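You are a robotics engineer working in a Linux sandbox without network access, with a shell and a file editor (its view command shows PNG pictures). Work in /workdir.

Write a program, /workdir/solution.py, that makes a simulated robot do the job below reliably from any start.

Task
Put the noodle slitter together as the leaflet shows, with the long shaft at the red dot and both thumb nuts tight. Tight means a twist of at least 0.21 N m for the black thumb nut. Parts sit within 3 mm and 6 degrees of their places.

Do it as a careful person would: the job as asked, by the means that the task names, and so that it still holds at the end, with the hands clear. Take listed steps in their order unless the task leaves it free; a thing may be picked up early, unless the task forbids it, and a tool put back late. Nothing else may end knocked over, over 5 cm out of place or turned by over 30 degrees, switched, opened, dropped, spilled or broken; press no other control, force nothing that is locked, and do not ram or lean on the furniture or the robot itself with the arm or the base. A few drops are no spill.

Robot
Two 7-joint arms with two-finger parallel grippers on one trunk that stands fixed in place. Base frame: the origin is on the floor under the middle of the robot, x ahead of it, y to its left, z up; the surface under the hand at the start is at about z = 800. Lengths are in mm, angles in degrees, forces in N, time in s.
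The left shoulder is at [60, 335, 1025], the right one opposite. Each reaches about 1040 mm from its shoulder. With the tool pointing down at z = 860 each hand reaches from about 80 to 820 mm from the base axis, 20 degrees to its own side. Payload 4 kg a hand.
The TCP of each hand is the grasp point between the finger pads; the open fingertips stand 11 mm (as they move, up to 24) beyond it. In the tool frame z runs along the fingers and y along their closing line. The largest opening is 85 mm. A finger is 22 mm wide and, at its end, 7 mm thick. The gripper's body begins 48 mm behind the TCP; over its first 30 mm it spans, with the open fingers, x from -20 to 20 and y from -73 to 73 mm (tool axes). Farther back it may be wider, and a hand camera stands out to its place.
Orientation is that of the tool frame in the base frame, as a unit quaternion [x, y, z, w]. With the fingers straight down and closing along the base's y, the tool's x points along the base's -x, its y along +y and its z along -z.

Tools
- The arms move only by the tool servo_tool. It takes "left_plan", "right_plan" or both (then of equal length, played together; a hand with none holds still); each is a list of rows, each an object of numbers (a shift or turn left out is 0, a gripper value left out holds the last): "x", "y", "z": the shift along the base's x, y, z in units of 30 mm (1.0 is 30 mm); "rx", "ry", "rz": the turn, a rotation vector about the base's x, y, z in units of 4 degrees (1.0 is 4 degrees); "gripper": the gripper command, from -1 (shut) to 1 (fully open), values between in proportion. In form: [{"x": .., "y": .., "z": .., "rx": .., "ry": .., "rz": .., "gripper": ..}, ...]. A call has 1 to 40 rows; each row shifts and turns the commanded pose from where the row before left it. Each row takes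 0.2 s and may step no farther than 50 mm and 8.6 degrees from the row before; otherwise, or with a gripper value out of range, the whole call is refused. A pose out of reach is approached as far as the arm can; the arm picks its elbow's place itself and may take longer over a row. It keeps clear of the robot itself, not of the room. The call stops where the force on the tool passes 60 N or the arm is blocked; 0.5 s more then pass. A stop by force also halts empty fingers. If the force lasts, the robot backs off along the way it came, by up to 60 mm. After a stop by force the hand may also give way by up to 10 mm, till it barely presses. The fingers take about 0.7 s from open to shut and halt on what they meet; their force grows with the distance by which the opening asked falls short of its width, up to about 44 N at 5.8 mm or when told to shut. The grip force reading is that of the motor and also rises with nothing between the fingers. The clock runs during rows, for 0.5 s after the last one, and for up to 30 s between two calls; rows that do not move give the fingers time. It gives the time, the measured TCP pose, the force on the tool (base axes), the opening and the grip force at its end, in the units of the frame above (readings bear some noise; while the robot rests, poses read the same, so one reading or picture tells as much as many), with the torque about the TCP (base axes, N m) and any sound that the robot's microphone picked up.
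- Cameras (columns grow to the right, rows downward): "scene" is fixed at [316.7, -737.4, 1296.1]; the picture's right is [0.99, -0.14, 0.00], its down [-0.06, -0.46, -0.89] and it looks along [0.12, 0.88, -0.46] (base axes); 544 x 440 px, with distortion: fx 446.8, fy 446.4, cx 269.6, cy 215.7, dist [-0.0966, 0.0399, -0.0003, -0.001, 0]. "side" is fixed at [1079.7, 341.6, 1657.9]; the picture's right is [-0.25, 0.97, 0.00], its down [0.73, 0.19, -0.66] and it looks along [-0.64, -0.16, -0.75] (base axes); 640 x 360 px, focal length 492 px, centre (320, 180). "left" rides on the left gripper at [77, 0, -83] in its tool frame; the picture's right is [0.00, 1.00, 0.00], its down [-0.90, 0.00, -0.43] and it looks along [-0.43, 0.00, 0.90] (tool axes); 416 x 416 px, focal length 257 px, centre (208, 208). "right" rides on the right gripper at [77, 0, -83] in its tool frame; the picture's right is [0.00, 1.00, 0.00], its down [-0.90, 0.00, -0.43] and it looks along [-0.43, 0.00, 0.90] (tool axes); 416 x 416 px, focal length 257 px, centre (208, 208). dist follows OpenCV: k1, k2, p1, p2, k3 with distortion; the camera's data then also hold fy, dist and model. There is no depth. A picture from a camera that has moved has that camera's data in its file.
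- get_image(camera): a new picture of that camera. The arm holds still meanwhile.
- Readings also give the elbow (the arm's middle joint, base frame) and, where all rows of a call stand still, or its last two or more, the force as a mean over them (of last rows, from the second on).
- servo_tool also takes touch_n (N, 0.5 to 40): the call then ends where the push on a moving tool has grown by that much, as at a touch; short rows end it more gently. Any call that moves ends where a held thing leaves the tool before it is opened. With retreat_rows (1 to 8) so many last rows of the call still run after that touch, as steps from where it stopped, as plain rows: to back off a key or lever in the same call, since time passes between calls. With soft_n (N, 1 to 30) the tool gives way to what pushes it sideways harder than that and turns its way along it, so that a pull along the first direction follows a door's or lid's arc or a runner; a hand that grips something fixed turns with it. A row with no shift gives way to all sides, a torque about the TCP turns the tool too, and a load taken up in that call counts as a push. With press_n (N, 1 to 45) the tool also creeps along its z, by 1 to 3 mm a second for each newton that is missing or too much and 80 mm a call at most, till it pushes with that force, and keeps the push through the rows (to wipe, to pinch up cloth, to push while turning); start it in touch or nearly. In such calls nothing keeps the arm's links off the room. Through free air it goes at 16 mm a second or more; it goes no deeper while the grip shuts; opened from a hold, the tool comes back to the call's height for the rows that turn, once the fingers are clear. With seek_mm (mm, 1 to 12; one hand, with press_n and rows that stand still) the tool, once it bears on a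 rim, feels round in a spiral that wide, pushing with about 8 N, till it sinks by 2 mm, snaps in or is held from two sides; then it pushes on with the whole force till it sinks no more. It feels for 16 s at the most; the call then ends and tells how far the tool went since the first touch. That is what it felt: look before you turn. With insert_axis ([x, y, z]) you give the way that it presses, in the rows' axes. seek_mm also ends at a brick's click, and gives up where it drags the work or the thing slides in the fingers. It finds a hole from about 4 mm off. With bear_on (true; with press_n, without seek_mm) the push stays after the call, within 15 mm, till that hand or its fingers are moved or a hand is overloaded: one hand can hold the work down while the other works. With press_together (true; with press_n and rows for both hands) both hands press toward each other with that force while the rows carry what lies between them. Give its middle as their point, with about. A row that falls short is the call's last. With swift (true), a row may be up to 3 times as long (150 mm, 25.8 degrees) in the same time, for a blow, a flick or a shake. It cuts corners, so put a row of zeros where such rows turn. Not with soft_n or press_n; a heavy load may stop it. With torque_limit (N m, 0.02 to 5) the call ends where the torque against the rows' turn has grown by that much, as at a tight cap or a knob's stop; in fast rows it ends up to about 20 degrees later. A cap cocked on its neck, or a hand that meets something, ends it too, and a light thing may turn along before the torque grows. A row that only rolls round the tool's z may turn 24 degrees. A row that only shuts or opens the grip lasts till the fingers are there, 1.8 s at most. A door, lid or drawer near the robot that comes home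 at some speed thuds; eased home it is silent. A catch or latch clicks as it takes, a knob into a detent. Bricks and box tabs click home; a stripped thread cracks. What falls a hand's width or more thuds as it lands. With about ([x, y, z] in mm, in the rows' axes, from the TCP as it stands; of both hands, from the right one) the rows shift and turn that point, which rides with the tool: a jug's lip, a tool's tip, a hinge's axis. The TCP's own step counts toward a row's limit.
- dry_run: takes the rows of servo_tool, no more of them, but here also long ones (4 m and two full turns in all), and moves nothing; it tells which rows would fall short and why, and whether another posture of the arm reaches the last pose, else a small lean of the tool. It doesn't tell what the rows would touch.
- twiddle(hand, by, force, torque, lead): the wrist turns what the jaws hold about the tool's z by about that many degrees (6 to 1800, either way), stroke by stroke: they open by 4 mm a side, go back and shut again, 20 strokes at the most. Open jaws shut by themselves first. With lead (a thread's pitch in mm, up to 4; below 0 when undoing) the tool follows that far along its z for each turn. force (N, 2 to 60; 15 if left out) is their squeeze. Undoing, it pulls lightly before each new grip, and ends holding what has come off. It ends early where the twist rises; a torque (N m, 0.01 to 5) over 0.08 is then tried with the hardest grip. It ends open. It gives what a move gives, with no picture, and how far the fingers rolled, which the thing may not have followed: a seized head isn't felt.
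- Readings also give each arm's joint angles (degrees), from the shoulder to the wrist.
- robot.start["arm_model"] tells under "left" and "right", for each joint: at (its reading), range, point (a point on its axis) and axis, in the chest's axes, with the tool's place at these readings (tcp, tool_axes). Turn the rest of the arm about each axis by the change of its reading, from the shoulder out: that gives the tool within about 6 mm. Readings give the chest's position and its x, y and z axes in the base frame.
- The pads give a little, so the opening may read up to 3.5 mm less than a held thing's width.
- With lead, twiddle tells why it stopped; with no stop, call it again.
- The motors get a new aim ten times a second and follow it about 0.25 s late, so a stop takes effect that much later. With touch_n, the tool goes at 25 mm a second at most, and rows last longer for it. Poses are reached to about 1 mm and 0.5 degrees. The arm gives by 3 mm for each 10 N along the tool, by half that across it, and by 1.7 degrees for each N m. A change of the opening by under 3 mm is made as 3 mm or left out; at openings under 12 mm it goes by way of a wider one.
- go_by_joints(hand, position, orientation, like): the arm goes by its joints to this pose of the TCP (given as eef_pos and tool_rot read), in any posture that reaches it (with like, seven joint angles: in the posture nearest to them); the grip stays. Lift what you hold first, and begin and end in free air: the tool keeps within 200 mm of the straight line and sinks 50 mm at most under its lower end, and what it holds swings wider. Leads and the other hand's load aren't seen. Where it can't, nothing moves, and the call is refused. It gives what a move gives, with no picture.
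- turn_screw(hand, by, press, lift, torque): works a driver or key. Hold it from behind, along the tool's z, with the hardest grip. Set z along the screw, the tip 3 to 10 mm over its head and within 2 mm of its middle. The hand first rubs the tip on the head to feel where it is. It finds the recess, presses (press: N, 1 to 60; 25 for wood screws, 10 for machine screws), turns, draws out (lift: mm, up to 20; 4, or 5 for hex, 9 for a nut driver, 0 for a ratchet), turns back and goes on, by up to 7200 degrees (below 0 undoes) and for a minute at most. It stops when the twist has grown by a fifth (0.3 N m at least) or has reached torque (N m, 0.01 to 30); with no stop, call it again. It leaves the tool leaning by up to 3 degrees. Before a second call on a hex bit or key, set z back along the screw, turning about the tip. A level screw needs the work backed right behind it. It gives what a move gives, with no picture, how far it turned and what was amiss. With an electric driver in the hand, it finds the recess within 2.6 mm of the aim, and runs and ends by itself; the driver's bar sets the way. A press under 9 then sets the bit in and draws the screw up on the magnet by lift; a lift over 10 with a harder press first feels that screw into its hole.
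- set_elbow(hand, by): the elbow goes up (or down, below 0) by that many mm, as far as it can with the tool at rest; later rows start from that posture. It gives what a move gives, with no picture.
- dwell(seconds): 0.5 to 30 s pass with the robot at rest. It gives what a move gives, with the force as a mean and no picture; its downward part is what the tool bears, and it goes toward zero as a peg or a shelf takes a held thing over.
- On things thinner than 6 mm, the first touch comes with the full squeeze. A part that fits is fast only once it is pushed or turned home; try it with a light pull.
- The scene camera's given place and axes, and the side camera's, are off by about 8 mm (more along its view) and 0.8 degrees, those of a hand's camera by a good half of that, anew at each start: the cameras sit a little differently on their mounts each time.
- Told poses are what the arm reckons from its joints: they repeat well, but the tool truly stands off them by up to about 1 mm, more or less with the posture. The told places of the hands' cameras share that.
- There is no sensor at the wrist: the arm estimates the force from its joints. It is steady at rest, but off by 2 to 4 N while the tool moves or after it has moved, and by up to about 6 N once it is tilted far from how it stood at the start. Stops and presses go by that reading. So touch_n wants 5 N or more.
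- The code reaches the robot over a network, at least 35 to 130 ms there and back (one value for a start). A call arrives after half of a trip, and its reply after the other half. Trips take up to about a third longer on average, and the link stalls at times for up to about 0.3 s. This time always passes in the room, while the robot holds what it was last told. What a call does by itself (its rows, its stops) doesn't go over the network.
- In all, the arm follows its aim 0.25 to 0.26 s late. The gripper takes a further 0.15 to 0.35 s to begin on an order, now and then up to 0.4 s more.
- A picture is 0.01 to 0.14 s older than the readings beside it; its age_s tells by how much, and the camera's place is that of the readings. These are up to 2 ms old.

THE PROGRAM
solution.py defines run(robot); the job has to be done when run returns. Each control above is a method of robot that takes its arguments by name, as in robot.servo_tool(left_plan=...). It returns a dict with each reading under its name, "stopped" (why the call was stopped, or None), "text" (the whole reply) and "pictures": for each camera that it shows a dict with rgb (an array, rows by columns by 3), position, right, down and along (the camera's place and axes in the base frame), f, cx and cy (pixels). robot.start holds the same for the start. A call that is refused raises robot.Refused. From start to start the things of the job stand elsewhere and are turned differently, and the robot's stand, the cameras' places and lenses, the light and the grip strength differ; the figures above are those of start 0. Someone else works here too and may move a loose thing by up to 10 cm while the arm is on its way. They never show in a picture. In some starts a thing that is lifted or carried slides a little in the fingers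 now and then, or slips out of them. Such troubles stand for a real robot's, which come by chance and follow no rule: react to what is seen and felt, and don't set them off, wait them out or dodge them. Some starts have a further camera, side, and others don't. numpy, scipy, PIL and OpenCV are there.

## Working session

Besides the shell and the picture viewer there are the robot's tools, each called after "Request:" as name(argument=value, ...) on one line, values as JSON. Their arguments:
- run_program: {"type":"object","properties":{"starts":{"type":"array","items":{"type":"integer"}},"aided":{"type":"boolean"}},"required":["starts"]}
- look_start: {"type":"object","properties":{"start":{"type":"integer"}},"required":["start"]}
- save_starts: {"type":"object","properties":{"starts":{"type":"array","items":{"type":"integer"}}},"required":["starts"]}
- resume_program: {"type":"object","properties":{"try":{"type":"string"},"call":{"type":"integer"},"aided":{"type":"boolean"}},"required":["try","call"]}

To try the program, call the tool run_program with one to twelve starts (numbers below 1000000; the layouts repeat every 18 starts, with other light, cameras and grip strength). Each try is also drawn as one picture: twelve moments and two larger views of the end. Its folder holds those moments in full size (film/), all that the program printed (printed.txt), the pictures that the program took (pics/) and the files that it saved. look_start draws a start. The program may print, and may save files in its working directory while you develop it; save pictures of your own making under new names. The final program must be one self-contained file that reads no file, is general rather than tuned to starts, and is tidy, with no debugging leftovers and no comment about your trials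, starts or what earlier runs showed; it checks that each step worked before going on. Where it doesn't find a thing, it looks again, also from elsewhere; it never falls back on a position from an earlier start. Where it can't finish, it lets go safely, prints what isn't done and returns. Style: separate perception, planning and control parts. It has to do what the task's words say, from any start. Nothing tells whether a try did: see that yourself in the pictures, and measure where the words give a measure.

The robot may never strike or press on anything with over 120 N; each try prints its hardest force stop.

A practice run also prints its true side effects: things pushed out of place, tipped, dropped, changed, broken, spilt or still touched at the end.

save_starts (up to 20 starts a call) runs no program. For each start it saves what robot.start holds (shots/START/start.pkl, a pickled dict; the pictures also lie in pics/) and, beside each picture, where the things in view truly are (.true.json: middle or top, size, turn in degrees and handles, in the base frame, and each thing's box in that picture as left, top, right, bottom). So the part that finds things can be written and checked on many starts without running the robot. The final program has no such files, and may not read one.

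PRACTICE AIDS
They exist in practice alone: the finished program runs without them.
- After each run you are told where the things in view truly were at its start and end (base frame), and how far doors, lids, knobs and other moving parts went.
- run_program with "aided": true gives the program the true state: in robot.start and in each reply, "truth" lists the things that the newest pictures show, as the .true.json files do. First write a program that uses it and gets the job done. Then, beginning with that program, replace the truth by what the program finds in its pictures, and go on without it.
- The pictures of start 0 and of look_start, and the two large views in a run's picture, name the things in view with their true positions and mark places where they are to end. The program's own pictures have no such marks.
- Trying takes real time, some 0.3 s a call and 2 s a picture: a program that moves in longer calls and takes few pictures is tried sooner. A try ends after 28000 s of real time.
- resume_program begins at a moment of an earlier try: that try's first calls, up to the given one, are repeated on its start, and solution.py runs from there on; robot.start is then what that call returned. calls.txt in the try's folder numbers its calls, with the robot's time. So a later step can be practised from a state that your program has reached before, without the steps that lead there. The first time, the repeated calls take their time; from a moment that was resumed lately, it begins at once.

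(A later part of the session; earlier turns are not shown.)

```bash
cd /workdir; cat src/d_plan.py
```

```text
# ======================================================================================
# Planning
# ======================================================================================

SHOULDERS = {"left": np.array([60.0, 335.0, 1025.0]), "right": np.array([60.0, -335.0, 1025.0])}
UPPER_ARM, FOREARM, WRIST_BACK = 421.0, 314.0, 309.5
WRIST_REACH, LEAST_REACH, LEAST_SPAN = 715.0, 233.0, 190.0
WRIST_LANE = (-520.0, 700.0)
HOVER = 60.0
LEANS = (-56.0, 36.0)
CARRYING, CROSSING, ABOVE_CRANK = 35.0, 160.0, 210.0
TIP_LEVEL = {"ring": 3.0, "spacer": 3.0, "gear": 3.0, "bush": 11.5, "nut": 5.0, "plate": 2.5,
             "short shaft": 60.0, "long shaft": 68.0, "crank": 7.0}


def leaflet_steps():
    """The parts in the leaflet's order, each at its place in the frame's axes."""
    short, long = SOCKET_X["short shaft"], SOCKET_X["long shaft"]
    steps = [("short shaft", short, BASE_TOP), ("long shaft", long, BASE_TOP)]
    for level in range(5):
        on_long, on_short = ("ring", "spacer") if level % 2 else ("spacer", "ring")
        z = SOCKET_TOP + level * STACK_PITCH
        steps += [(on_long, long, z), (on_short, short, z)]
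    steps += [("gear", x, SOCKET_TOP + 5 * STACK_PITCH) for x in (short, long)]
    steps += [("plate", 0.0, SHOULDER_TOP)]
    steps += [("bush", x, BUSH_LEVEL) for x in (short, long)]
    steps += [("nut", x, PLATE_TOP) for x in POST_X]
    steps += [("crank", long, CRANK_LEVEL)]
    return [Body(kind, np.array([x, 0.0, z]), turned(-90 if kind == "crank" else 0)) for kind, x, z in steps]


def sits_right(part, place):
    return part.pos[2] < place.pos[2] + 4.5 and (part.kind != "crank" or abs(wrap(part.yaw - place.yaw)) < 3)


def alike(part, other):
    return part.kind == other.kind and span(part.pos, other.pos) < 8 and abs(part.tilt - other.tilt) < 5


def as_built(part, place):
    """The part at its place, turned as it was seen if it is a gear."""
    return Body(place.kind, place.pos, turned(part.yaw) if part.kind == "gear" else place.rot)


@dataclass
class Pose:
    """A place of the TCP, with the tool's yaw and lean."""
    pos: np.ndarray
    yaw: float
    lean: float = 0.0

    @property
    def rot(self):
        return attitude(self.yaw, self.lean)

    def shifted(self, shift):
        return Pose(self.pos + shift, self.yaw, self.lean)

    def raised(self, height):
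        return self.shifted(height * UP)

    def toward(self, other, share):
        return Pose(*(a + share * (b - a) for a, b in
                      ((self.pos, other.pos), (self.yaw, other.yaw), (self.lean, other.lean))))

    def steps_to(self, other, pace):
        """Evenly spaced poses up to the other one, each within one row of the last."""
        turn = np.hypot(other.yaw - self.yaw, other.lean - self.lean)
        count = int(max(1, np.ceil(np.linalg.norm(other.pos - self.pos) / pace), np.ceil(turn / 7.0)))
        return [self.toward(other, (k + 1) / count) for k in range(count)]


def wrist_turn(side, pose):
    """How far the last joint stands from the middle of its range."""
    return wrap(pose.yaw - bearing(pose.pos - SHOULDERS[side]) - 180)


def unwound(side, pose):
    """The same pose, its yaw counted the way that the last joint gets there."""
    return Pose(pose.pos, bearing(pose.pos - SHOULDERS[side]) + 180 + wrist_turn(side, pose), pose.lean)


def wrist_place(side, pose):
    return pose.pos - pose.rot.apply([0, 0, WRIST_BACK]) - SHOULDERS[side]


def wrist_angles(side, pose):
    """The roll, bend and roll of the three wrist joints, with the elbow straight up."""
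    wrist = wrist_place(side, pose)
    far = np.linalg.norm(wrist)
    slant = np.arccos(np.clip((FOREARM ** 2 + far ** 2 - UPPER_ARM ** 2) / (2 * FOREARM * far), -1, 1))
    forearm = attitude(bearing(wrist) + 180, np.degrees(slant - np.arcsin(wrist[2] / far)) - 90)
    first, bend, last = (forearm.inv() * pose.rot).as_euler("ZYZ", degrees=True)
    return wrap(first + 180), bend, wrap(last + 180)


def in_reach(side, pose):
    wrist = wrist_place(side, pose)
    across = bearing(wrist) * (1 if side == "right" else -1)
    if not (LEAST_REACH < np.linalg.norm(wrist) < WRIST_REACH and np.hypot(*wrist[:2]) > LEAST_SPAN and across < 68
            and WRIST_LANE[0] < wrist[1] + SHOULDERS[side][1] < WRIST_LANE[1]):
        return False
    first, bend, last = wrist_angles(side, pose)
    return abs(first) < 110 and 12 < bend < 104 and max(abs(last), abs(wrist_turn(side, pose))) <= 155


def drawn_in(side, pose):
    """The pose, drawn toward the shoulder if it is too far away."""
    wrist = wrist_place(side, pose)
    excess = np.hypot(*wrist[:2]) - np.sqrt(max((WRIST_REACH - 1) ** 2 - wrist[2] ** 2, 0))
    return pose.shifted(-max(excess, 0) * heading(bearing(wrist)))


def easy_posture(side, way, table):
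    """A high pose at this bearing from the shoulder, and the joint angles that reach it without twisting the arm."""
    place = np.r_[(SHOULDERS[side] + 400 * heading(way))[:2], table + 340]
    return Pose(place, way + 180), [-way if side == "left" else way, 15, 0, 80, 0, 85, 0]


def clearance(pose, boxes, obstacles):
    """The least distance from the boxes, which ride with the tool, to the obstacles."""
    near = obstacles[np.linalg.norm(obstacles[:, :2] - pose.pos[:2], axis=1) < 200 + 4 * abs(pose.lean)]
    if not len(near):
        return 100.0
    points = pose.rot.inv().apply(near - pose.pos)[:, None]
    outside = np.maximum(np.maximum(boxes[:, 0] - points, points - boxes[:, 1]), 0)
    return float(np.sqrt((outside ** 2).sum(2).min()))


def room_for(side, pose, boxes, obstacles):
    """The room that the boxes have on their way down to the pose; below 0 if the arm does not reach it."""
    if not (in_reach(side, pose) and in_reach(side, pose.raised(HOVER))):
        return -1.0
    return min(clearance(pose.raised(height), boxes, obstacles) for height in (0, HOVER / 2, HOVER))


def repeats(side, pose, scene):
    """How often the hand has already set to work in about this pose."""
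    return sum(side == hand and span(pose.pos, other.pos) < 25 and abs(wrap(pose.yaw - other.yaw)) < 20
               and abs(pose.lean - other.lean) < 10 for hand, other in scene.tried)


def hang(rot, boxes):
    """How far the boxes, which ride with the tool, reach below the TCP."""
    down = rot.inv().apply(-UP)
    return float((boxes * down).max(1).sum(1).max())


def level_way(side, start, goal, height, pace):
    ends = [drawn_in(side, pose.raised(height - pose.pos[2])) for pose in (start, goal)]
    return ends[0].steps_to(ends[1], pace)


def by_way_of(side, start, way, goal, pace):
    """Poses that lead straight up or down onto the level way, along it, and from its end to the goal."""
    onto = start.steps_to(start.raised(way[0].pos[2] - start.pos[2]), pace)
    off = goal.raised(way[-1].pos[2] - goal.pos[2]).steps_to(goal, pace)
    return [drawn_in(side, pose) for pose in onto + way + off[:-1]] + [goal]


def route(side, start, goal, boxes, scene, carrying):
    """Poses that lead to the goal above all things; a load is kept low for as long as nothing tall is near."""
    goal, obstacles = unwound(side, goal), scene.obstacles()
    floor = scene.table + max(hang(start.toward(goal, share).rot, boxes) for share in np.linspace(0, 1, 9))
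    pace, poses = 30 if carrying else 45, []
    tall = obstacles[obstacles[:, 2] > scene.table + 20]
    if carrying and clearance(start.raised(floor + CARRYING - start.pos[2]), boxes, tall) > 50:
        way = level_way(side, start, goal, floor + CARRYING, pace)
        free = list(takewhile(lambda pose: clearance(pose, boxes, tall) > 50, way))
        if len(free) == len(way):
            return by_way_of(side, start, way, goal, 25)
        if free:
            poses, start = by_way_of(side, start, free, free[-1], 25)[:-1], free[-1]
    height = max(start.pos[2], goal.pos[2], floor + CROSSING)
    while height < scene.table + 340 and any(clearance(pose, boxes, obstacles) < 12
                                             for pose in level_way(side, start, goal, height, pace)):
        height += 20
    return poses + by_way_of(side, start, level_way(side, start, goal, height, pace), goal, min(pace - 5, 30))


def grasp_pose(part, yaw, lean=0.0):
    """The tool's pose when its shut fingers hold the part."""
    tool = attitude(yaw, lean)
    tips = part.at((0, 0, TIP_LEVEL[part.kind] + 11 * abs(np.sin(np.radians(lean)))))
    return Pose(tips - tool.apply([0, 0, fingertip(WIDTH[part.kind])]), yaw, lean)


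def grasp_opening(part):
    return WIDTH[part.kind] + 18


def grasp_yaws(part):
    if part.kind == "plate":
        return [part.yaw, part.yaw + 180]
    if part.kind == "crank":
        return [part.yaw + turn + skew for turn in (0, 180) for skew in (0, -12, 12)]
    if part.kind == "gear":
        return part.yaw + np.arange(TOOTH_PITCH / 2, 360, TOOTH_PITCH)
    return np.arange(0, 360, 15.0)


def plan_grasp(side, part, scene, leans=(0.0,)):
    """The grasp that leaves the hand the most room, and that room; None if the arm has no grasp."""
    obstacles, boxes = scene.obstacles(but=part), hand_boxes(grasp_opening(part))
    best = None
    for lean, yaw in product(leans, grasp_yaws(part)):
        pose = grasp_pose(part, yaw, lean)
        room = room_for(side, pose, boxes, obstacles)
        merit = min(room, 20) - abs(wrist_turn(side, pose)) / 60 - abs(lean) / 4 - 5 * repeats(side, pose, scene)
        if room >= 0 and (best is None or merit > best[0]):
            best = merit, pose, room
    return best and best[1:]


def tool_for(load, pos, yaw, tilt=0.0):
    """The tool's pose, at this yaw, that sets the held thing at pos, upright or tipped toward the yaw."""
    axis = load.rot.apply(UP)
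    lean = wrap(float(np.degrees(np.arctan2(-axis[0], -axis[2]))) - tilt)
    return Pose(pos - attitude(yaw, lean).apply(load.pos), yaw, lean)


def box_round(body):
    hull = body.hull()
    return np.array([(hull.min(0), hull.max(0))])


def frame_yaw(side, frame):
    """The tool's yaw for work at the frame: the fingers close across it."""
    return min((frame.yaw, frame.yaw + 180), key=lambda yaw: abs(wrist_turn(side, Pose(frame.pos, yaw))))


def yaw_within_reach(side, pos, wanted):
    """The yaw nearest to the wanted one that leaves the last joint some way to go."""
    return wanted - wrist_turn(side, Pose(pos, wanted)) + float(np.clip(wrist_turn(side, Pose(pos, wanted)), -110, 110))


def bare_places(scene, near, side="left", apart=0.0):
    """Places on the table that this arm and the left one reach, spaced apart; the roomy and near ones first."""
    obstacles, outline, rated = scene.obstacles(), scene.outline.astype(np.float32), []
    bulk = np.where(obstacles[:, 2] > scene.table + 40, 70.0, 0.0)
    for x, y in product(np.arange(WORK_LOW[0], WORK_HIGH[0], 15.0), np.arange(WORK_LOW[1], WORK_HIGH[1], 15.0)):
        place = np.array([x, y, scene.table])
        if (cv2.pointPolygonTest(outline, (float(x), float(y)), True) > 90
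                and all(260 < span(place, SHOULDERS[arm]) < 640 for arm in (side, "left"))):
            room = (np.linalg.norm(obstacles[:, :2] - place[:2], axis=1) - bulk).min()
            rated.append((min(room, 65) - span(place, near) / 50, place))
    places = []
    for _, place in sorted(rated, key=lambda pair: -pair[0]):
        if len(places) < 60 and all(span(place, other) > apart for other in places):
            places.append(place)
    if not places:
        raise Trouble("there is no bare place on the table")
    return places


def resting_tilt(slant, slack=0.0):
    """The least tilt with which the tool can put down a load that is tipped by `slant` when the tool is upright."""
    return next(tilt for tilt in (0, 90, -90, 180) if LEANS[0] - slack <= wrap(slant - tilt) <= LEANS[1] + slack)


def plan_set_down(side, load, scene, near):
    """The pose that puts the load on a bare place, as upright as can be, and so that it can be turned further."""
    hand = np.vstack([hand_boxes(WIDTH[load.kind] + extra) for extra in (0, 16)])
    boxes, obstacles = np.vstack([hand, box_round(load)]), scene.obstacles()
    tilt = resting_tilt(tool_for(load, near, 0).lean, 4)
    for place in bare_places(scene, near, side, 35):
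        rated = []
        for yaw in np.arange(0, 360, 15.0):
            pose = tool_for(load, place, yaw, tilt)
            lowest = min(load.out_of(pose.pos, pose.rot).hull()[:, 2].min(), pose.pos[2] - hang(pose.rot, hand))
            pose = pose.raised(scene.table - lowest)
            room = -1 if repeats(side, pose, scene) else room_for(side, pose, boxes, obstacles)
            if abs(tilt) == 90 and room > 8:
                middle = np.r_[load.out_of(pose.pos, pose.rot).middle[:2], scene.table + 28]
                next_grasps = Pose(middle, yaw + 90 - tilt, LEANS[0]), Pose(middle, yaw - 90 - tilt, LEANS[1])
                room = min(room, max(room_for("left", grasp, hand, obstacles) for grasp in next_grasps))
            rated.append((min(room, 25) - abs(wrist_turn(side, pose)) / 30, room, pose))
        _, room, pose = max(rated, key=lambda entry: entry[0])
        if room > 8:
            return pose
    raise Trouble(f"there is no room to put the {load.kind} down")


def stands_right(part, table):
    """Whether a loose part stands on the table the way that it is to be fitted."""
    return part.tilt < (15 if part.kind == "crank" else 5) and part.hull()[:, 2].min() < table + 3


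def holds(kind):
    """The places at which the fingers can take a fallen part, in its own axes, and its width there."""
    if kind == "crank":
        return [((0, 0, 9), WIDTH[kind]), ((60, 0, 38), 18.4)]
    if kind in TIPS:
        return [((0, 0, z), WIDTH[kind]) for z in (62, 78, 46, 94, 32)]
    return [((0, 0, {"bush": 13.5, "nut": 10.5}.get(kind, HEIGHT[kind] / 2)), WIDTH[kind])]


def plan_righting(part, scene):
    """The arm, the grasp and the hold with which a fallen part can be turned as far upright as can be."""
    axis, hull, options = part.rot.apply(UP), part.hull(), []
    slight = part.tilt < (35 if part.kind in ("plate", "crank") else 6) or part.tilt > 174
    yaws = grasp_yaws(part) if slight else [bearing(axis), bearing(axis) + 180]
    for (hold, width), yaw, lean, off_middle, side in product(
            holds(part.kind), yaws, np.arange(LEANS[0], LEANS[1] + 1, 4.0), (0, 4, -4, 8, -8), SHOULDERS):
        place, (cos, sin, _) = part.at(hold), heading(lean)
        depth = min(4.0, (place[2] - hull[:, 2].min() - 1.5 - 11 * abs(sin) + off_middle * sin) / cos)
        if depth > 1:
            grasp = Pose(place - attitude(yaw, lean).apply([off_middle, 0, fingertip(width) - depth]), yaw, lean)
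            slant = lean + np.degrees(np.arctan2(axis @ heading(yaw), axis[2]))
            tilt = resting_tilt(slant)
            merit = (3 * min(depth, 11 - abs(off_middle)) - abs(off_middle) / 4 - abs(tilt) / 3 - 2 * (side != "left")
                     - max(abs(lean), abs(wrap(slant - tilt))) / 20 - abs(wrist_turn(side, grasp)) / 200
                     - span(place, part.middle) / 20 - 10 * repeats(side, grasp, scene))
            options.append((merit, side, grasp, hold, width))
    best, obstacles = (-np.inf, None), scene.obstacles(but=part)
    for merit, side, grasp, hold, width in sorted(options, key=lambda option: -option[0]):
        if merit + 10 < best[0]:
            break
        aside = np.linalg.norm(np.cross(hull - part.at(hold), axis), axis=1) > width / 2 + 2
        own = hull[aside & (part.kind == "crank")]
        room = room_for(side, grasp, hand_boxes(width + 14), np.vstack([obstacles, own]))
        if room > 0.5 and merit + min(room, 10) > best[0]:
            best = merit + min(room, 10), (side, grasp, hold, width)
    if not best[1]:
        raise Trouble(f"there is no way to take up the fallen {part.kind}")
    return best[1]


def viewpoints(near, table, lowest, obstacles):
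    """The arm that best looks at a place from all round, and its poses for that, each as low as is safe."""
    rounds = {side: [] for side in SHOULDERS}
    for side, turns in product(SHOULDERS, ((50, 90), (135,), (225,), (310, 270))):
        poses = [drawn_in(side, Pose(np.r_[near[:2], table + height] - (0.55 * height - 32) * heading(yaw), yaw))
                 for yaw in bearing(near - SHOULDERS[side]) + np.array(turns) for height in np.arange(lowest, 260, 30)]
        rounds[side] += [pose for pose in poses
                         if in_reach(side, pose) and clearance(pose, hand_boxes(85), obstacles) > 20][:1]
    side = max(rounds, key=lambda side: len(rounds[side]) - abs(span(near, SHOULDERS[side]) - 450) / 100
               + (side == "left"))
    return side, rounds[side]
```

```bash
cd /workdir; sed -n 1,330p src/e_act.py
```

```text
# ======================================================================================
# Control
# ======================================================================================

TABLE_GUESS = 800.0
TOUCH = 8.0
PALM_ROOM = 43.0
NUT_LEAD, NUT_TWIST, NUT_SNUG = 1.25, 0.35, 25.0
ATTEMPTS = 7
PECKS = [(0, 0), (1.4, 0), (-1.4, 0), (0, 1.3), (0, -1.3), (1.4, 1.3), (-1.4, -1.3), (1.4, -1.3), (-1.4, 1.3),
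         (2.8, 0), (-2.8, 0)]
PARKED = {"left": Pose(np.array([330.0, 520.0, 1120.0]), 180), "right": Pose(np.array([330.0, -480.0, 1120.0]), 180)}
OVERVIEWS = {"right": [(x, -280, 300, 180, -25) for x in (330, 590)],
             "left": [(x, y, 300, 180, -25) for x, y in ((330, 560), (590, 560), (590, 280), (590, 0), (330, 0), (330, 280))]}
TURNED_VIEWS = {"right": [(400, -120, 210, yaw, 0) for yaw in (90, 180, 290)],
                "left": [(420, 200, 200, yaw, 0) for yaw in (290, 200, 110, 20)] + [(560, 200, 230, 15, 25)]}


class Arm:
    """One arm with its gripper and its camera; `load` is the thing that it holds, in the tool's axes."""

    def __init__(self, robot, side):
        self.robot, self.side = robot, side
        self.mount = np.zeros(6)
        self.load, self.load_width = None, 0.0
        self.read(robot.start)

    def read(self, reply):
        self.pos = np.array(reply[self.side + "_eef_pos"], float)
        self.rot = Rotation.from_quat(reply[self.side + "_tool_rot"])
        self.opening = float(reply[self.side + "_gripper_width"])
        self.joints = np.array(reply[self.side + "_joint angles"], float)

    @property
    def twist(self):
        """How far the joints that roll the upper arm and the forearm stand from their middle."""
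        return float(np.abs(self.joints[[2, 4]]).max())

    @property
    def pose(self):
        yaw, pitch, _ = (self.rot * FINGERS_DOWN.inv()).as_euler("ZYX", degrees=True)
        return unwound(self.side, Pose(self.pos, yaw, -pitch))

    @property
    def held(self):
        return self.load and self.load.out_of(self.pos, self.rot)

    def hold(self, body):
        self.load, self.load_width = body.into(self.pos, self.rot), self.opening

    def boxes(self):
        return np.vstack([hand_boxes(self.opening)] + ([box_round(self.load)] if self.load else []))

    def call(self, control, **arguments):
        """Uses one of the robot's controls; gives the reason if it was stopped."""
        try:
            reply = getattr(self.robot, control)(**arguments)
        except self.robot.Refused as refusal:
            raise Trouble(f"the robot refused: {refusal}") from refusal
        self.read(reply)
        return reply["stopped"]

    def play(self, rows, **options):
        for first in range(0, len(rows), 40):
            stopped = self.call("servo_tool", **{self.side + "_plan": rows[first:first + 40]}, **options)
            self.check_load(settle=bool(stopped))
            if stopped:
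                return stopped
        return None

    def check_load(self, settle):
        if self.load and settle:
            self.call("dwell", seconds=0.5)
        if self.load and self.opening < self.load_width / 2:
            kind, self.load = self.load.kind, None
            raise Trouble(f"the {kind} slipped out of the fingers")

    def follow(self, poses, opening=None, rest=1, **options):
        rows, pos, rot = [], self.pos, self.rot
        for pose in poses:
            shift, turn = pose.pos - pos, (pose.rot * rot.inv()).as_rotvec(degrees=True)
            count = 1 + int(max(np.linalg.norm(shift) / 49, np.linalg.norm(turn) / 8.4))
            values = np.r_[shift / 30, turn / 4] / count
            rows += [dict(zip(("x", "y", "z", "rx", "ry", "rz"), map(float, values))) for _ in range(count)]
            pos, rot = pose.pos, pose.rot
        if opening is not None:
            rows[-1]["gripper"] = opening / 42.5 - 1
        return self.play(rows + [{}] * rest, **options)

    def take_posture(self, pose, joints):
        """Goes to the pose with about these joint angles; tells whether the robot found a way."""
        try:
            self.read(self.robot.go_by_joints(hand=self.side, position=pose.pos.tolist(),
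                                              orientation=pose.rot.as_quat().tolist(), like=joints))
        except self.robot.Refused:
            return False
        self.check_load(settle=False)
        return True

    def is_at(self, goal):
        return np.linalg.norm(self.pos - goal.pos) < 5 and (self.rot * goal.rot.inv()).magnitude() < 0.05

    def straight(self, goal, pace):
        start = self.pose
        return start.steps_to(Pose(goal.pos, start.yaw + wrap(goal.yaw - start.yaw), goal.lean), pace)

    def go(self, goal, pace=30.0):
        """Moves straight to the goal, through free air."""
        stopped = self.follow(self.straight(goal, pace))
        if stopped:
            raise Trouble(f"the {self.side} arm was stopped: {stopped}")

    def feel(self, goal, pace=5.0, force=TOUCH):
        """Moves gently to the goal; tells whether it touched something on the way."""
        return bool(self.follow(self.straight(goal, pace), rest=0, touch_n=force))

    def line_up(self, goal, within):
        """Comes down onto the goal, again if it misses it sideways."""
        self.go(goal, 10)
        for _ in range(3):
            if span(self.pos, goal.pos) > within or abs(wrap(self.pose.yaw - goal.yaw)) > within:
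                self.go(goal.raised(4), 10)
                self.go(goal, 10)

    def grip(self, opening):
        self.play([{"gripper": opening / 42.5 - 1}, {}])

    def release(self):
        self.load = None
        self.grip(min(self.opening + 16, 85))

    def rise(self, height):
        self.go(self.pose.raised(height))

    def look(self):
        picture = self.robot.get_image(camera=self.side)["pictures"][self.side]
        return View(picture, self.mount, self.pos, hand_outline(self.opening))


class Fitter:
    """Carries out the job: the left arm assembles, the right one fetches what lies too far away."""

    def __init__(self, robot):
        self.arms = {side: Arm(robot, side) for side in ("right", "left")}
        self.arm = self.arms["left"]
        self.scene = Scene(TABLE_GUESS)
        self.steps = leaflet_steps()
        self.entered = False

    # ---- Getting about ----------------------------------------------------------------

    def travel(self, arm, goal, opening=None):
        for other in self.arms.values():
            if other is not arm:
                self.park(other)
        self.cross(arm, goal, opening)

    def approach(self, arm, goal, height, opening=None):
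        """Travels to a pose above the goal; should the work there fail, later plans prefer another pose."""
        self.scene.tried.append((arm.side, goal))
        self.travel(arm, goal.raised(height), opening)

    def park(self, arm):
        if span(arm.pos, PARKED[arm.side].pos) > 30 or arm.pos[2] < PARKED[arm.side].pos[2] - 30:
            self.cross(arm, PARKED[arm.side])

    def cross(self, arm, goal, opening=None):
        """Goes to the goal above all things, untwisting the arm where that is needed."""
        if arm.twist > (110 if arm.load else 80):
            self.untwist(arm, goal)
        self.fly(arm, goal, opening)
        if arm.twist > 120 or not arm.is_at(goal):
            self.untwist(arm, goal)
            self.fly(arm, goal, opening)
        if not arm.is_at(goal):
            raise Trouble(f"the {arm.side} arm does not get there")

    def fly(self, arm, goal, opening=None):
        poses = route(arm.side, arm.pose, goal, arm.boxes(), self.scene, bool(arm.load))
        stopped = arm.follow(poses, None if arm.load else opening, rest=2)
        if stopped:
            raise Trouble(f"the {arm.side} arm was stopped: {stopped}")

    def untwist(self, arm, goal):
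        way = bearing(goal.pos - SHOULDERS[arm.side])
        for turn in (0, 25, -25):
            pose, joints = easy_posture(arm.side, way + turn, self.scene.table)
            self.fly(arm, pose)
            if arm.take_posture(pose, joints):
                return

    # ---- Looking round ----------------------------------------------------------------

    def tour(self, arm, stops):
        views = []
        for x, y, height, yaw, lean in stops:
            self.travel(arm, Pose(np.array([x, y, self.scene.table + height]), yaw, lean), 85)
            views.append(arm.look())
        return views

    def get_ready(self):
        """Brings the arms into a known posture, finds all things and calibrates the cameras on them."""
        scene = self.scene
        for side, arm in self.arms.items():
            arm.take_posture(*easy_posture(side, bearing(PARKED[side].pos - SHOULDERS[side]), scene.table))
        views = {side: self.tour(arm, OVERVIEWS[side] + TURNED_VIEWS[side]) for side, arm in self.arms.items()}
        for side, arm in self.arms.items():
            arm.mount, scene.table = rough_mount(views[side], TABLE_GUESS)
        leaflet = find_leaflet(views["left"], scene.table)
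        if leaflet is not None:
            scene.leaflet = leaflet
        scene.take_stock(views["left"] + views["right"])
        rise = self.feel_table() - scene.table
        self.arm.mount = refine_mount(self.arm.mount, views["left"], scene.bodies(), rise)
        scene.table += rise
        scene.leaflet += rise * UP
        helper = self.arms["right"]
        helper.mount = refine_mount(helper.mount, views["right"], [body.copy() for body in scene.bodies()], 0.0)
        scene.take_stock(views["left"] + views["right"])
        if not scene.lacking():
            scene.note_background([view for side in views for view in views[side][:len(OVERVIEWS[side])]])

    def feel_table(self):
        """The table's height: the lower of two touches, since one may land on an overlooked part."""
        arm, touches = self.arm, []
        for place in bare_places(self.scene, arm.pos, apart=200)[:2]:
            above = Pose(place + (fingertip(20) + 30) * UP, 180)
            self.travel(arm, above, 20)
            if not arm.feel(above.raised(-55), 2, 6):
                raise Trouble("the table is not where the pictures show it")
            touches.append(arm.pos[2] - fingertip(arm.opening))
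            arm.go(above)
        low, high = min(touches), max(touches)
        return (low + high) / 2 if high - low < 2 else low

    def survey(self, thorough):
        """Finds all things anew; gives the views from above."""
        above, more = [], []
        for side, arm in self.arms.items():
            above += self.tour(arm, OVERVIEWS[side])
            more += self.tour(arm, TURNED_VIEWS[side] * thorough)
        self.scene.take_stock(above + more)
        return above

    def look_round(self, near, lowest, obstacles):
        side, poses = viewpoints(near, self.scene.table, lowest, obstacles)
        views = []
        for pose in poses:
            self.travel(self.arms[side], pose, 85)
            views.append(self.arms[side].look())
        return views

    def examine(self, near, kinds):
        """A part of one of these kinds that lies about here in any pose, or None."""
        scene = self.scene
        views = self.look_round(near, ABOVE_CRANK - 20, scene.obstacles())
        score, part = max((scene.find_stray(kind, views, near) for kind in set(kinds)), key=lambda pair: pair[0])
        if score < STRAY_MATCH - 0.05:
            return None
        views = self.look_round(part.middle, 70, np.vstack([scene.obstacles(), part.hull()]))
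        score, part = scene.find_stray(part.kind, views, part.middle)
        return part if score > STRAY_MATCH else None

    # ---- Picking up -------------------------------------------------------------------

    def pick(self, arm, part, grasp):
        scene = self.scene
        self.approach(arm, grasp, HOVER, grasp_opening(part))
        skew = grasp.yaw - part.yaw
        if not scene.refit_loose(part, arm.look()):
            raise Trouble(f"the {part.kind} is not where it was")
        yaw = part.yaw + skew if part.kind in ("plate", "crank") else grasp.yaw
        if part.kind == "gear":
            yaw += wrap(part.yaw + TOOTH_PITCH / 2 - yaw, TOOTH_PITCH)
        self.close_on(arm, part, grasp_pose(part, yaw, grasp.lean), WIDTH[part.kind])
        self.lift(arm, part)

    def lift(self, arm, part):
        self.scene.loose.remove(part)
        arm.go(arm.pose.raised(30), 10)

    def close_on(self, arm, part, grasp, width, hold=(0, 0, 0)):
        """Lowers the open fingers round the part and shuts them; they centre it at `hold`, in its own axes."""
        arm.go(grasp.raised(25))
        if arm.feel(grasp) or not arm.is_at(grasp):
            raise Trouble(f"the fingers did not get down beside the {part.kind}")
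        arm.grip(0)
        if abs(arm.opening + 1.5 - width) > 3.5:
            raise Trouble(f"the fingers missed the {part.kind}")
        if part.kind == "plate":
            part.rot = turned(part.yaw + wrap(arm.pose.yaw - part.yaw, 180))
        arm.hold(part)
        arm.load.pos[1] -= arm.load.at(hold)[1]

    def set_down(self, arm, near):
        """Puts the load on a bare place that the left arm reaches; gives it as it stands there."""
        goal = plan_set_down(arm.side, arm.load, self.scene, near)
        self.approach(arm, goal, 45 if arm.load.kind in RACK_PLACES else 20)
        arm.feel(goal.raised(-8), 2, 6)
        part = arm.held
        part.pos[2] += self.scene.table - part.hull()[:, 2].min()
        arm.release()
        self.scene.loose.append(part)
        arm.go(arm.pose.raised(HOVER), 15)
        return part

    def set_right(self, part):
        """Turns a fallen part, by a quarter turn at a time, till it is seen to stand upright on the table."""
        scene = self.scene
        for _ in range(ATTEMPTS):
            scene.loose.append(part)
            if stands_right(part, scene.table):
                return
            side, grasp, hold, width = plan_righting(part, scene)
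            arm = self.arms[side]
            self.approach(arm, grasp, HOVER, width + 14)
            self.close_on(arm, part, grasp, width, hold)
            self.lift(arm, part)
            part = self.set_down(arm, part.pos)
            scene.loose.remove(part)
            if not (part := self.examine(part.middle, [part.kind])):
                break
        raise Trouble("a fallen part could not be set upright")

    def gather(self, known, views):
        """Looks closely at parts that are not where they were known to be, and searches for those that lack."""
        scene = self.scene
        places = [part.middle for part in known if part.kind in RACK_PLACES and part.kind in scene.lacking()]
        places += scene.unexplained(views)[:4] + [scene.frame.at((x, 0, 0)) for x in (50, -50)]
        moved = [part for part in scene.loose
```

```bash
cd /workdir; sed -n 331,650p src/e_act.py; cat debug_tail.py
```

```text
                 if not scene.in_rack(part) and not any(alike(part, other) for other in known)]
        scene.loose = [part for part in scene.loose if part not in moved]
        for part in moved:
            self.set_right(self.examine(part.middle, [part.kind]) or part)
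        for near in places:
            if scene.lacking() and (part := self.examine(near, scene.lacking())):
                self.set_right(part)

    def fetch(self, kind):
        """Takes a part of this kind into the left hand; the right arm or a leaning hand brings a far one nearer."""
        scene = self.scene
        parts = sorted((part for part in scene.loose if part.kind == kind),
                       key=lambda part: span(part.pos, scene.frame.pos))
        if not parts:
            raise Trouble(f"no {kind} is in sight")
        for part in parts:
            plan = plan_grasp("left", part, scene)
            if plan and plan[1] > 2:
                return self.pick(self.arm, part, plan[0])
        plans = [(plan, side) for side in (["left"] if kind in RACK_PLACES else self.arms)
                 if (plan := plan_grasp(side, parts[0], scene, (0, -8, -16, -24, 8, 16)))]
        if not plans:
            raise Trouble(f"the {kind} is out of reach")
        (grasp, _), side = max(plans, key=lambda entry: min(entry[0][1], 10) - abs(entry[0][0].lean) / 4)
        self.pick(self.arms[side], parts[0], grasp)
        if kind in RACK_PLACES:
            return None
        part = self.set_down(self.arms[side], parts[0].pos)
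        plan = plan_grasp("left", part, scene)
        if not plan:
            raise Trouble(f"the {kind} is out of reach")
        return self.pick(self.arm, part, plan[0])

    # ---- Fitting parts ----------------------------------------------------------------

    def sight(self, place, level, ahead=0.0, aside=0.0, yaw=None):
        """Holds the load above its place, and measures both it and the frame in one picture."""
        arm, scene = self.arm, self.scene
        yaw = frame_yaw("left", scene.frame) if yaw is None else yaw
        above = scene.frame.at((*place.pos[:2], level)) + ahead * heading(yaw) + aside * heading(yaw + 90)
        self.travel(arm, tool_for(arm.load, above, yaw))
        view = arm.look()
        if place.kind not in TIPS:
            arm.hold(find_load(arm.held, view, arm.pose.yaw))
        if not scene.trim_frame(view, arm.held):
            raise Trouble("the frame is not where it was")
        return view

    def shaft_tip(self, place, view):
        """The top of the shaft that runs through this place; the shaft may lean in its socket."""
        shaft = next(part for part in self.scene.built if part.kind in TIPS and span(part.pos, place.pos) < 5)
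        tip, score = find_tip(TIPS[shaft.kind], self.scene.on_frame(shaft).top, view, 8)
        if score < LEAST_MATCH:
            raise Trouble(f"the top of the {shaft.kind} is not to be seen")
        return tip

    def over(self, point, yaw=None):
        return tool_for(self.arm.load, point, frame_yaw("left", self.scene.frame) if yaw is None else yaw)

    def yaw_for(self, yaw, period):
        """The tool's yaw that gives the load this yaw, up to its symmetry."""
        return self.arm.pose.yaw + wrap(yaw - self.arm.held.yaw, period)

    def enter(self, mouth, depth, gap=3.0, within=0.6, least=4.0):
        """Lowers the load past the pose where it begins to go on; if it bears less deep than `least`, tries close by."""
        arm = self.arm
        arm.go(mouth.raised(max(arm.pos[2] - mouth.pos[2] - 5, gap + 7)))
        for ahead, aside in PECKS:
            aim = mouth.shifted(ahead * heading(mouth.yaw) + aside * heading(mouth.yaw + 90))
            arm.line_up(aim.raised(gap), within)
            if not arm.feel(aim.raised(-depth), 2, 6) or arm.pos[2] < mouth.pos[2] - least:
                self.entered = True
                return
            arm.go(aim.raised(gap + 4), 10)
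        raise Trouble(f"the {arm.load.kind} did not go on")

    def lower(self, seat, pace=3.0, beyond=6.0):
        """Lowers the load till it bears; tells whether that is at its seat."""
        self.arm.feel(seat.raised(-beyond), pace)
        return self.arm.pos[2] < seat.pos[2] + 2.5

    def push_home(self, seat, pace=3.0, beyond=6.0):
        """Lowers the load to its seat, feeling round for the way if it catches."""
        arm = self.arm
        if not (self.lower(seat, pace, beyond) or self.lower(seat, pace, beyond)):
            arm.play([{}] * 3, press_n=10, seek_mm=2)
            if not self.lower(seat, pace, beyond) and arm.pos[2] > seat.pos[2] + 4:
                raise Trouble(f"the {arm.load.kind} stands {arm.pos[2] - seat.pos[2]:.0f} mm too high")

    def fit_shaft(self, place):
        arm, scene = self.arm, self.scene
        spot = bare_places(scene, scene.frame.pos)[0]
        yaw = yaw_within_reach("left", spot, bearing(spot - scene.frame.pos))
        self.travel(arm, tool_for(arm.load, spot + 60 * UP, yaw))
        arm.hold(find_load(arm.held, arm.look(), arm.pose.yaw))
        self.sight(place, SOCKET_TOP + 45)
        self.feel_foot(scene.frame.at(place.pos + [0, 30, 0]))
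        seat = self.over(scene.frame.at(place.pos))
        self.enter(seat.raised(SOCKET_TOP - BASE_TOP), 7)
        self.push_home(seat)

    def feel_foot(self, floor):
        """Learns how far the held shaft stands out of the fingers, by a touch on a level face."""
        arm = self.arm
        arm.go(self.over(floor + 45 * UP))
        if not arm.feel(self.over(floor - 25 * UP), 3, 6):
            raise Trouble(f"the {arm.load.kind} did not reach the frame")
        arm.hold(Body(arm.load.kind, np.r_[arm.held.pos[:2], floor[2]], arm.held.rot))
        arm.rise(25)

    def fit_disc(self, place):
        arm, scene = self.arm, self.scene
        tip = self.shaft_tip(place, self.sight(place, CROSSING, ahead=30))
        meshing = place.kind == scene.built[-1].kind == "gear"
        yaw = self.yaw_for(scene.frame.yaw + TOOTH_PITCH / 2 - scene.built[-1].yaw, TOOTH_PITCH) if meshing else None
        self.enter(self.over(tip.pos, yaw), 8)
        seat = self.over(scene.frame.at(place.pos), yaw)
        spare = seat.pos[2] - (tip.pos[2] - PALM_ROOM)
        if meshing:
            self.mesh(seat)
        else:
            self.push_home(seat.raised(max(-spare, 0)), 5, beyond=np.clip(spare, 0, 6))

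    def mesh(self, seat):
        """Lowers a gear into the teeth of its mate, turning it a little when teeth meet."""
        arm = self.arm
        for turn in (0, 7.5, -7.5, 11, 4, -4):
            turned_seat = self.over(arm.load.out_of(seat.pos, seat.rot).pos, seat.yaw + turn)
            if turn:
                arm.go(turned_seat.raised(DISC_HEIGHT + 3), 5)
            if self.lower(turned_seat):
                return
        raise Trouble("the gears do not mesh")

    def fit_plate(self, place):
        frame = self.scene.frame
        self.sight(place, CROSSING, aside=55)
        seat = self.over(frame.at(place.pos), self.yaw_for(frame.yaw, 180))
        self.enter(seat.raised(STUD_TOP - SHOULDER_TOP), 12, gap=18, within=0.35, least=8)
        self.push_home(seat)

    def fit_bush(self, place):
        view = self.sight(place, CROSSING, ahead=30)
        self.enter(self.over(self.shaft_tip(place, view).pos), 7)
        seat = self.over(self.scene.frame.at(place.pos))
        self.arm.feel(seat.raised(PLATE_TOP - BUSH_LEVEL + 2), 3)
        self.push_home(seat, 2)

    def fit_nut(self, place):
        arm, frame = self.arm, self.scene.frame
        view = self.sight(place, CROSSING, ahead=30)
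        stud = frame.at((*place.pos[:2], STUD_TOP))
        tip, score = find_tip("stud tip", stud, view, 3)
        self.enter(self.over(tip.pos if score > LEAST_MATCH else stud), 15)
        self.screw_down()

    def screw_down(self):
        """Turns the held nut till it takes the twist, then snugs it up with the hardest grip."""
        arm, yaw = self.arm, self.arm.pose.yaw
        arm.load = None
        for _ in range(6):
            stopped = arm.call("twiddle", hand=arm.side, by=1800, force=15, torque=NUT_TWIST, lead=NUT_LEAD)
            if stopped:
                break
        if "torque asked" not in (stopped or ""):
            raise Trouble(f"the nut did not get tight: {stopped}")
        arm.follow(arm.pose.steps_to(unwound(arm.side, Pose(arm.pos, yaw)), 10))
        arm.grip(0)
        arm.go(Pose(arm.pos, yaw - NUT_SNUG))

    def fit_crank(self, place):
        arm, frame = self.arm, self.scene.frame
        goal = frame.yaw + place.yaw
        yaw = self.yaw_for(goal, 360)
        knob_in_view = abs(wrap(yaw - goal)) > 90
        view = self.sight(place, CROSSING, ahead=30 * (not knob_in_view), aside=40 * knob_in_view, yaw=yaw)
        tip = self.shaft_tip(place, view)
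        yaw = self.yaw_for(goal + wrap(tip.yaw - goal, 90), 360)
        self.enter(self.over(tip.pos, yaw), 8)
        self.push_home(self.over(frame.at(place.pos), yaw))
        self.aim_crank(place)

    def aim_crank(self, place):
        """Turns the held crank, and its shaft with it, the way that the leaflet shows."""
        arm = self.arm
        arm.go(self.over(arm.held.pos + 0.5 * UP, self.yaw_for(self.scene.on_frame(place).yaw, 360)))

    def refit(self, part, place):
        """Brings a part home that is on the frame but not yet at its seat."""
        body = self.scene.on_frame(part)
        plan = plan_grasp("left", body, self.scene)
        if plan and plan[1] > 1:
            self.approach(self.arm, plan[0], HOVER, grasp_opening(body))
            self.close_on(self.arm, body, plan[0], WIDTH[part.kind])
            self.reseat(place)
        elif part.kind in ("ring", "spacer"):
            self.spread_shafts()
        else:
            raise Trouble(f"there is no room to take hold of the {part.kind}")

    def reseat(self, place):
        arm = self.arm
        seat = self.over(np.r_[arm.held.pos[:2], self.scene.on_frame(place).pos[2]], arm.pose.yaw)
        if place.kind == "nut":
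            self.screw_down()
        elif place.kind == "gear":
            self.mesh(seat)
        else:
            self.push_home(seat)
        if place.kind == "crank":
            self.aim_crank(place)

    def spread_shafts(self):
        """Leans both shafts outward, so that a part that has caught on its neighbour's rim drops."""
        arm, frame = self.arm, self.scene.frame
        for shaft in self.scene.built[:2]:
            grasp = Pose(frame.at(shaft.top) + (fingertip(12) - 12) * UP, frame_yaw("left", frame))
            outward = frame.rot.apply([np.sign(shaft.pos[0]), 0, 0])
            self.travel(arm, grasp.raised(40), 30)
            arm.feel(grasp)
            arm.grip(0)
            arm.feel(grasp.shifted(6 * outward), 1, 6)
            arm.release()

    def find_built(self, place):
        """The part at or above its place, looked for from both sides if need be; None if it is not there."""
        arm, scene = self.arm, self.scene
        yaw = frame_yaw("left", scene.frame)
        level = ABOVE_CRANK if place.kind == "crank" else CROSSING + 25
        for aside in (25, -25):
            self.travel(arm, Pose(scene.frame.at((*place.pos[:2], level)) + aside * heading(yaw + 90), yaw), 85)
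            view = arm.look()
            if scene.refit_frame(view, scene.on_frame(place)):
                if part := scene.find_built(place, view, EXPECTED_MATCH if self.entered else SURE_MATCH):
                    return part
        return None

    # ---- The job ----------------------------------------------------------------------

    def fit_part(self, place):
        ways = {"short shaft": self.fit_shaft, "long shaft": self.fit_shaft, "plate": self.fit_plate,
                "bush": self.fit_bush, "nut": self.fit_nut, "crank": self.fit_crank}
        self.entered = False
        if not self.arm.load:
            self.fetch(place.kind)
        ways.get(place.kind, self.fit_disc)(place)

    def draw_off(self, arm):
        """Lifts the load gently off the frame; lets go of it if it is stuck there."""
        height = self.scene.table + CROSSING + hang(arm.rot, arm.boxes()) - arm.pos[2]
        on_frame = arm.load and height > 5 and span(arm.pos, self.scene.frame.pos) < 110
        if not arm.load or (on_frame and arm.feel(arm.pose.raised(height), force=10)):
            arm.release()

    def recover(self, place, failures):
        """Readies the next try, by turns with the load in hand and afresh; gives the part if it is on the frame."""
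        scene = self.scene
        for arm in self.arms.values():
            self.draw_off(arm)
            if arm.load and (failures % 2 == 0 or arm is not self.arm):
                self.set_down(arm, arm.pos)
        if self.arm.load:
            return None
        known = scene.loose
        views = self.survey(thorough=failures > 1)
        part = self.find_built(place) if place.kind in scene.lacking() else None
        if not part:
            self.gather(known, views)
        return part

    def build(self, place):
        for failures in range(ATTEMPTS):
            try:
                part = failures and self.recover(place, failures)
                if not part:
                    self.fit_part(place)
                elif part.kind == "nut" or not sits_right(part, place):
                    self.refit(part, place)
                self.arm.release()
                self.arm.rise(70 if place.kind == "crank" else 40)
                part = self.find_built(place)
                if not (part and sits_right(part, place)):
                    raise Trouble(f"the {place.kind} is not at its place")
                self.scene.built.append(as_built(part, place))
                return
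            except Trouble as trouble:
                print(f"Trouble with the {place.kind}: {trouble}")
        raise Trouble(f"the {place.kind} could not be fitted")

    def assemble(self):
        for place in self.steps[len(self.scene.built):]:
            self.build(place)

    def withdraw(self):
        for arm in self.arms.values():
            self.draw_off(arm)
            if arm.load:
                self.set_down(arm, arm.pos)
            self.park(arm)


def run(robot):
    fitter = Fitter(robot)
    for stage in ((fitter.get_ready, fitter.assemble), (fitter.withdraw,)):
        try:
            for work in stage:
                work()
        except Trouble as trouble:
            print("Stopped:", trouble)
    missing = [place.kind for place in fitter.steps[len(fitter.scene.built):]]
    print("Not fitted: " + ", ".join(missing) if missing else "The slitter is assembled.")


# ---------------------------------------------------------------- DEV ONLY
import pickle, traceback, sys, builtins, time as _time
np.set_printoptions(precision=2, suppress=True, linewidth=200)
_D = {"n": 0, "fitter": None, "truth": None, "seeks": [], "said": []}
def _log(*a):
    with open("log.txt", "a") as fh: builtins.print(*a, file=fh)
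def print(*a):
    _log(">>", *a); _D["said"].append(f"#{_D['n']} " + " ".join(map(str, a))[:110])
def _pack(b): return None if b is None else (b.kind, b.pos.tolist(), b.rot.as_quat().tolist())
def _unpack(t): return None if t is None else Body(t[0], np.array(t[1]), Rotation.from_quat(t[2]))
def _state(f):
    s = f.scene
    return dict(table=s.table, outline=None if s.outline is None else s.outline.tolist(), frame=_pack(s.frame), rack=_pack(s.rack),
                leaflet=s.leaflet.round(1).tolist(), loose=[_pack(b) for b in s.loose], built=[_pack(b) for b in s.built], yaws=list(s.frame_yaws),
                entered=f.entered, mounts={k: a.mount.tolist() for k, a in f.arms.items()}, loads={k: _pack(a.load) for k, a in f.arms.items()})
def _restore(f, d):
    s = f.scene
    s.table, s.outline, s.frame, s.rack = d["table"], np.array(d["outline"]), _unpack(d["frame"]), _unpack(d["rack"])
    s.frame_yaws = d.get("yaws", [])
    s.leaflet = np.array(d["leaflet"]).reshape(-1, 3); s.loose = [_unpack(b) for b in d["loose"]]; s.built = [_unpack(b) for b in d["built"]]
    for k, a in f.arms.items(): a.mount = np.array(d["mounts"][k]); a.load = _unpack(d["loads"][k]); a.load_width = a.opening
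    f.entered = d.get("entered", False)
def _short(t): return (t or "").replace('stopped in ', '').replace('the force on the tool changed by as much as was asked', 'TOUCH').split("; the commanded")[0]
class _Robot:
    def __init__(self, robot): self._r = robot; self.start = robot.start; self.Refused = robot.Refused
    def __getattr__(self, name):
        def call(**k):
            r = getattr(self._r, name)(**k); _D["n"] += 1
            if "clock" in r: _D["clock"] = r["clock"]
            if name == "get_image": _D["truth"] = r.get("truth")
            opts = {a: b for a, b in k.items() if not a.endswith("_plan") and a not in ("position", "orientation", "like", "camera", "hand")}
            side = k.get("hand") or ("right" if "right_plan" in k else "left")
            extra = " | ".join(l for l in r["text"].split("\n") if l and not l.startswith(("left", "right", "chest", "clock", "stopped")))[:300] if name != "get_image" else ""
            if name not in ("get_image", "dwell") and (opts or r.get("stopped") or extra):
                went = [l[-22:] for l in r["text"].split("\n") if "went since" in l]
                _log(f"  #{_D['n']} {name} {opts} pos {r[side+'_eef_pos']} F {r[side+'_ft_force']} Tz {r[side+'_wrist_torque'][2]} w {r[side+'_gripper_width']} stop={_short(r.get('stopped'))} {went or ''} {extra}")
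            elif name == "dwell" and extra: _log(f"  #{_D['n']} dwell {extra}")
            if "seek_mm" in k: _D["seeks"].append(f's{len(_D["fitter"].scene.built)}')
            return r
        return call
_NAMES = {"ring": "ring", "spacer": "spacer", "gear": "gear", "bush": "bush", "nut": "nut", "plate": "plate", "short shaft": "short", "long shaft": "long", "crank": "crank", "frame": "frame", "rack": "rack"}
def _true(body):
    T = _D["truth"]
    if isinstance(T, dict): T = T.get("things", [])
    T = [t for t in T or [] if _NAMES.get(body.kind, "?") in t["name"]]
    if not T: return ""
    c = body.at((0, 0, HEIGHT[body.kind] / 2)); t = min(T, key=lambda t: np.linalg.norm(np.array(t["centre"]) - c))
    return f" TRUE {t['centre']} foot {t['foot_top_z'][0]} yaw {t['yaw']} tilt {t['tilt']}"
_look = Arm.look
def _look2(self, *a, **k):
    v = _look(self, *a, **k); v.n = _D["n"]
    pic = dict(rgb=np.asarray(v.raw["rgb"]), **{k: v.raw[k] for k in ("position", "right", "down", "along", "f", "cx", "cy")})
    pic["rgb"] = cv2.imencode(".png", pic["rgb"])[1].tobytes()
    with open("looks.pkl", "ab") as fh:
        pickle.dump(dict(n=v.n, side=self.side, pic=pic, pos=self.pos, rot=self.rot.as_quat(), opening=self.opening, hand=v.hand, truth=_D["truth"], state=_state(_D["fitter"]), why=sys._getframe(1).f_code.co_name), fh)
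    return v
Arm.look = _look2
_vinit = View.__init__
def _vinit2(self, picture, *a): self.raw = picture; _vinit(self, picture, *a)
View.__init__ = _vinit2
_fit = fit
def fit(body, views, leeway, others=(), **k):
    b0 = body.copy(); m = _fit(body, views, leeway, others, **k)
    why = sys._getframe(1).f_code.co_name
    if len(views) == 1 and why != "fit_stray" and not (why == "find_built" and m < 0.5 and sys._getframe(1).f_locals.get("height")) and why not in ("rating", "<lambda>", "<listcomp>", "<genexpr>", "find_tip"):
        _log(f"  fit#{views[0].n} {why} {body.kind} m={m:.2f} pos {body.pos} d {body.pos-b0.pos} yaw {body.yaw:.1f} ({wrap(body.yaw-b0.yaw):+.1f}) tilt {body.tilt:.1f}{_true(body)}")
        with open("fits.pkl", "ab") as fh: pickle.dump(dict(n=views[0].n, why=why, before=_pack(b0), after=_pack(body), m=m, others=[_pack(o) for o in others if o is not body]), fh)
    return m
_ftip = find_tip
def find_tip(kind, near, view, *a, **k):
    tip, m = _ftip(kind, near, view, *a, **k)
    if tip:
        _log(f"  tip#{view.n} {kind} m={m:.2f} off {_D['fitter'].scene.frame.rot.inv().apply(tip.pos-near)} yaw {tip.yaw:.1f}")
        with open("fits.pkl", "ab") as fh: pickle.dump(dict(n=view.n, why="tip", before=_pack(tip), after=_pack(tip), m=m, others=[]), fh)
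    return tip, m
_grip = Arm.grip
def _grip2(self, opening):
    _grip(self, opening); _log(f"  #{_D['n']} grip {opening:.0f} -> {self.opening} pos {self.pos}" + (f" load underside {self.held.pos[2] - _D['fitter'].scene.table:.1f}" if self.load else ""))
Arm.grip = _grip2
_rel = Arm.release
def _rel2(self):
    if self.load: _log(f"  release {self.load.kind} at {_D['fitter'].scene.frame.local(self.held.pos)}")
    _rel(self)
Arm.release = _rel2
_line = Arm.line_up
def _line2(self, goal, *a, **k):
    if sys._getframe(1).f_locals.get("ahead") or sys._getframe(1).f_locals.get("aside"): _D["seeks"].append(len(_D["fitter"].scene.built))
    n = _D["n"]; _line(self, goal, *a, **k); _log(f"  #{_D['n']} line_up in {_D['n']-n}: err {self.pos-goal.pos} yaw {wrap(self.pose.yaw-goal.yaw):.2f} lean {goal.lean:.1f}")
Arm.line_up = _line2
def _mark(name):
    orig = getattr(Fitter, name)
    def wrapped(self, *a, **k):
        _log(f"== call {_D['n']} t={_D.get('clock')} step {len(self.scene.built)} {name} {getattr(a[0], 'kind', a[0]) if a else ''}")
        with open("states.pkl", "ab") as fh: pickle.dump((_D["n"], _state(self)), fh)
        return orig(self, *a, **k)
    setattr(Fitter, name, wrapped)
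_mark("build"); _mark("recover")
_stray = Scene.find_stray
def _stray2(self, kind, views, near):
    s, b = _stray(self, kind, views, near); alt = {}
    for q, w in self.rated[1:]:
        k = int(round(w.tilt / 10) * 10); alt[k] = max(alt.get(k, 0), round(q, 2))
    _log(f"STRAY {kind} {_D['n']} {np.round(near).tolist()} views {[v.n for v in views]} {s:.2f}", b and f"{b.middle} tilt {b.tilt:.0f} to {bearing(b.rot.apply(UP)):.0f} {_true(b)}", sorted(alt.items(), key=lambda p: -p[1])[:4])
    return s, b
Scene.find_stray = _stray2
_noteb = Scene.note_background
def _noteb2(self, views):
    _noteb(self, views); np.save("background.npy", self.background)
Scene.note_background = _noteb2
_unex = Scene.unexplained
def _unex2(self, views):
    plan, c = self.clutter(views); r = plan.peaks(c - self.background, 0.1, 70); _log("  PLACES", [(p[:2].round().tolist(), round(s, 2)) for p, s in r[:7]]); return [p for p, _ in r]
Scene.unexplained = _unex2
_right = plan_righting
def plan_righting(part, scene):
    w = _right(part, scene); _log(f"  RIGHTING {part.kind} tilt {part.tilt:.0f}: {w}"); return w
_setd = Fitter.set_down
def _setd2(self, arm, near):
    b = _setd(self, arm, near); _log(f"  #{_D['n']} SET DOWN {b.kind} {b.middle} tilt {b.tilt:.0f} lean {arm.pose.lean:.0f}"); return b
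Fitter.set_down = _setd2
_untw = Fitter.untwist
def _untw2(self, arm, goal):
    j = arm.joints; _untw(self, arm, goal); _log(f"  #{_D['n']} untwist {arm.side} load={arm.load and arm.load.kind} {j.round()} -> {arm.joints.round()}"); _D["untw"] = _D.get("untw", 0) + 1
Fitter.untwist = _untw2
_isat = Arm.is_at
def _isat2(self, goal):
    r = _isat(self, goal)
    if not r: _log(f"  #{_D['n']} NOT AT {self.side} goal {goal.pos} yaw {goal.yaw:.1f} lean {goal.lean:.1f} off {self.pos-goal.pos} turn {(self.rot*goal.rot.inv()).as_rotvec(degrees=True)} joints {self.joints.round()}")
    return r
Arm.is_at = _isat2
_stock = Scene.take_stock
def _stock2(self, views, *a, **k):
    _stock(self, views, *a, **k)
    kinds = [b.kind for b in self.loose + self.built]
    lack = {k: n - kinds.count(k) for k, n in COUNT.items() if n != kinds.count(k)}
    _log("  stock", f"table {self.table:.1f}", self.frame and (self.frame.pos, round(self.frame.yaw, 1)), self.rack and (self.rack.pos, round(self.rack.yaw, 1)), len(self.loose), "built", len(self.built), "lack", lack)
Scene.take_stock = _stock2
_finit = Fitter.__init__
def _finit2(self, robot):
    _finit(self, robot); _D["fitter"] = self
    if _RESUME:
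        if _RESUME[2]: self.scene.background = pickle.loads(__import__("zlib").decompress(_RESUME[2])).astype(np.float32) / 50
        _D["n"] = _RESUME[0]; _restore(self, _RESUME[1]); self.get_ready = lambda: None
Fitter.__init__ = _finit2
_run = run
def run(robot):
    try: _run(_Robot(robot))
    except Exception: _log(traceback.format_exc()); _D["said"].append(traceback.format_exc()[-500:])
    builtins.print("\n".join(_D["said"][-8:]))
    builtins.print("END calls", _D["n"], "t", _D.get("clock"), "pecks", _D["seeks"], "untwists", _D.get("untw"))
    _log("END calls", _D["n"], "t", _D.get("clock"), "seeks", _D["seeks"])
```

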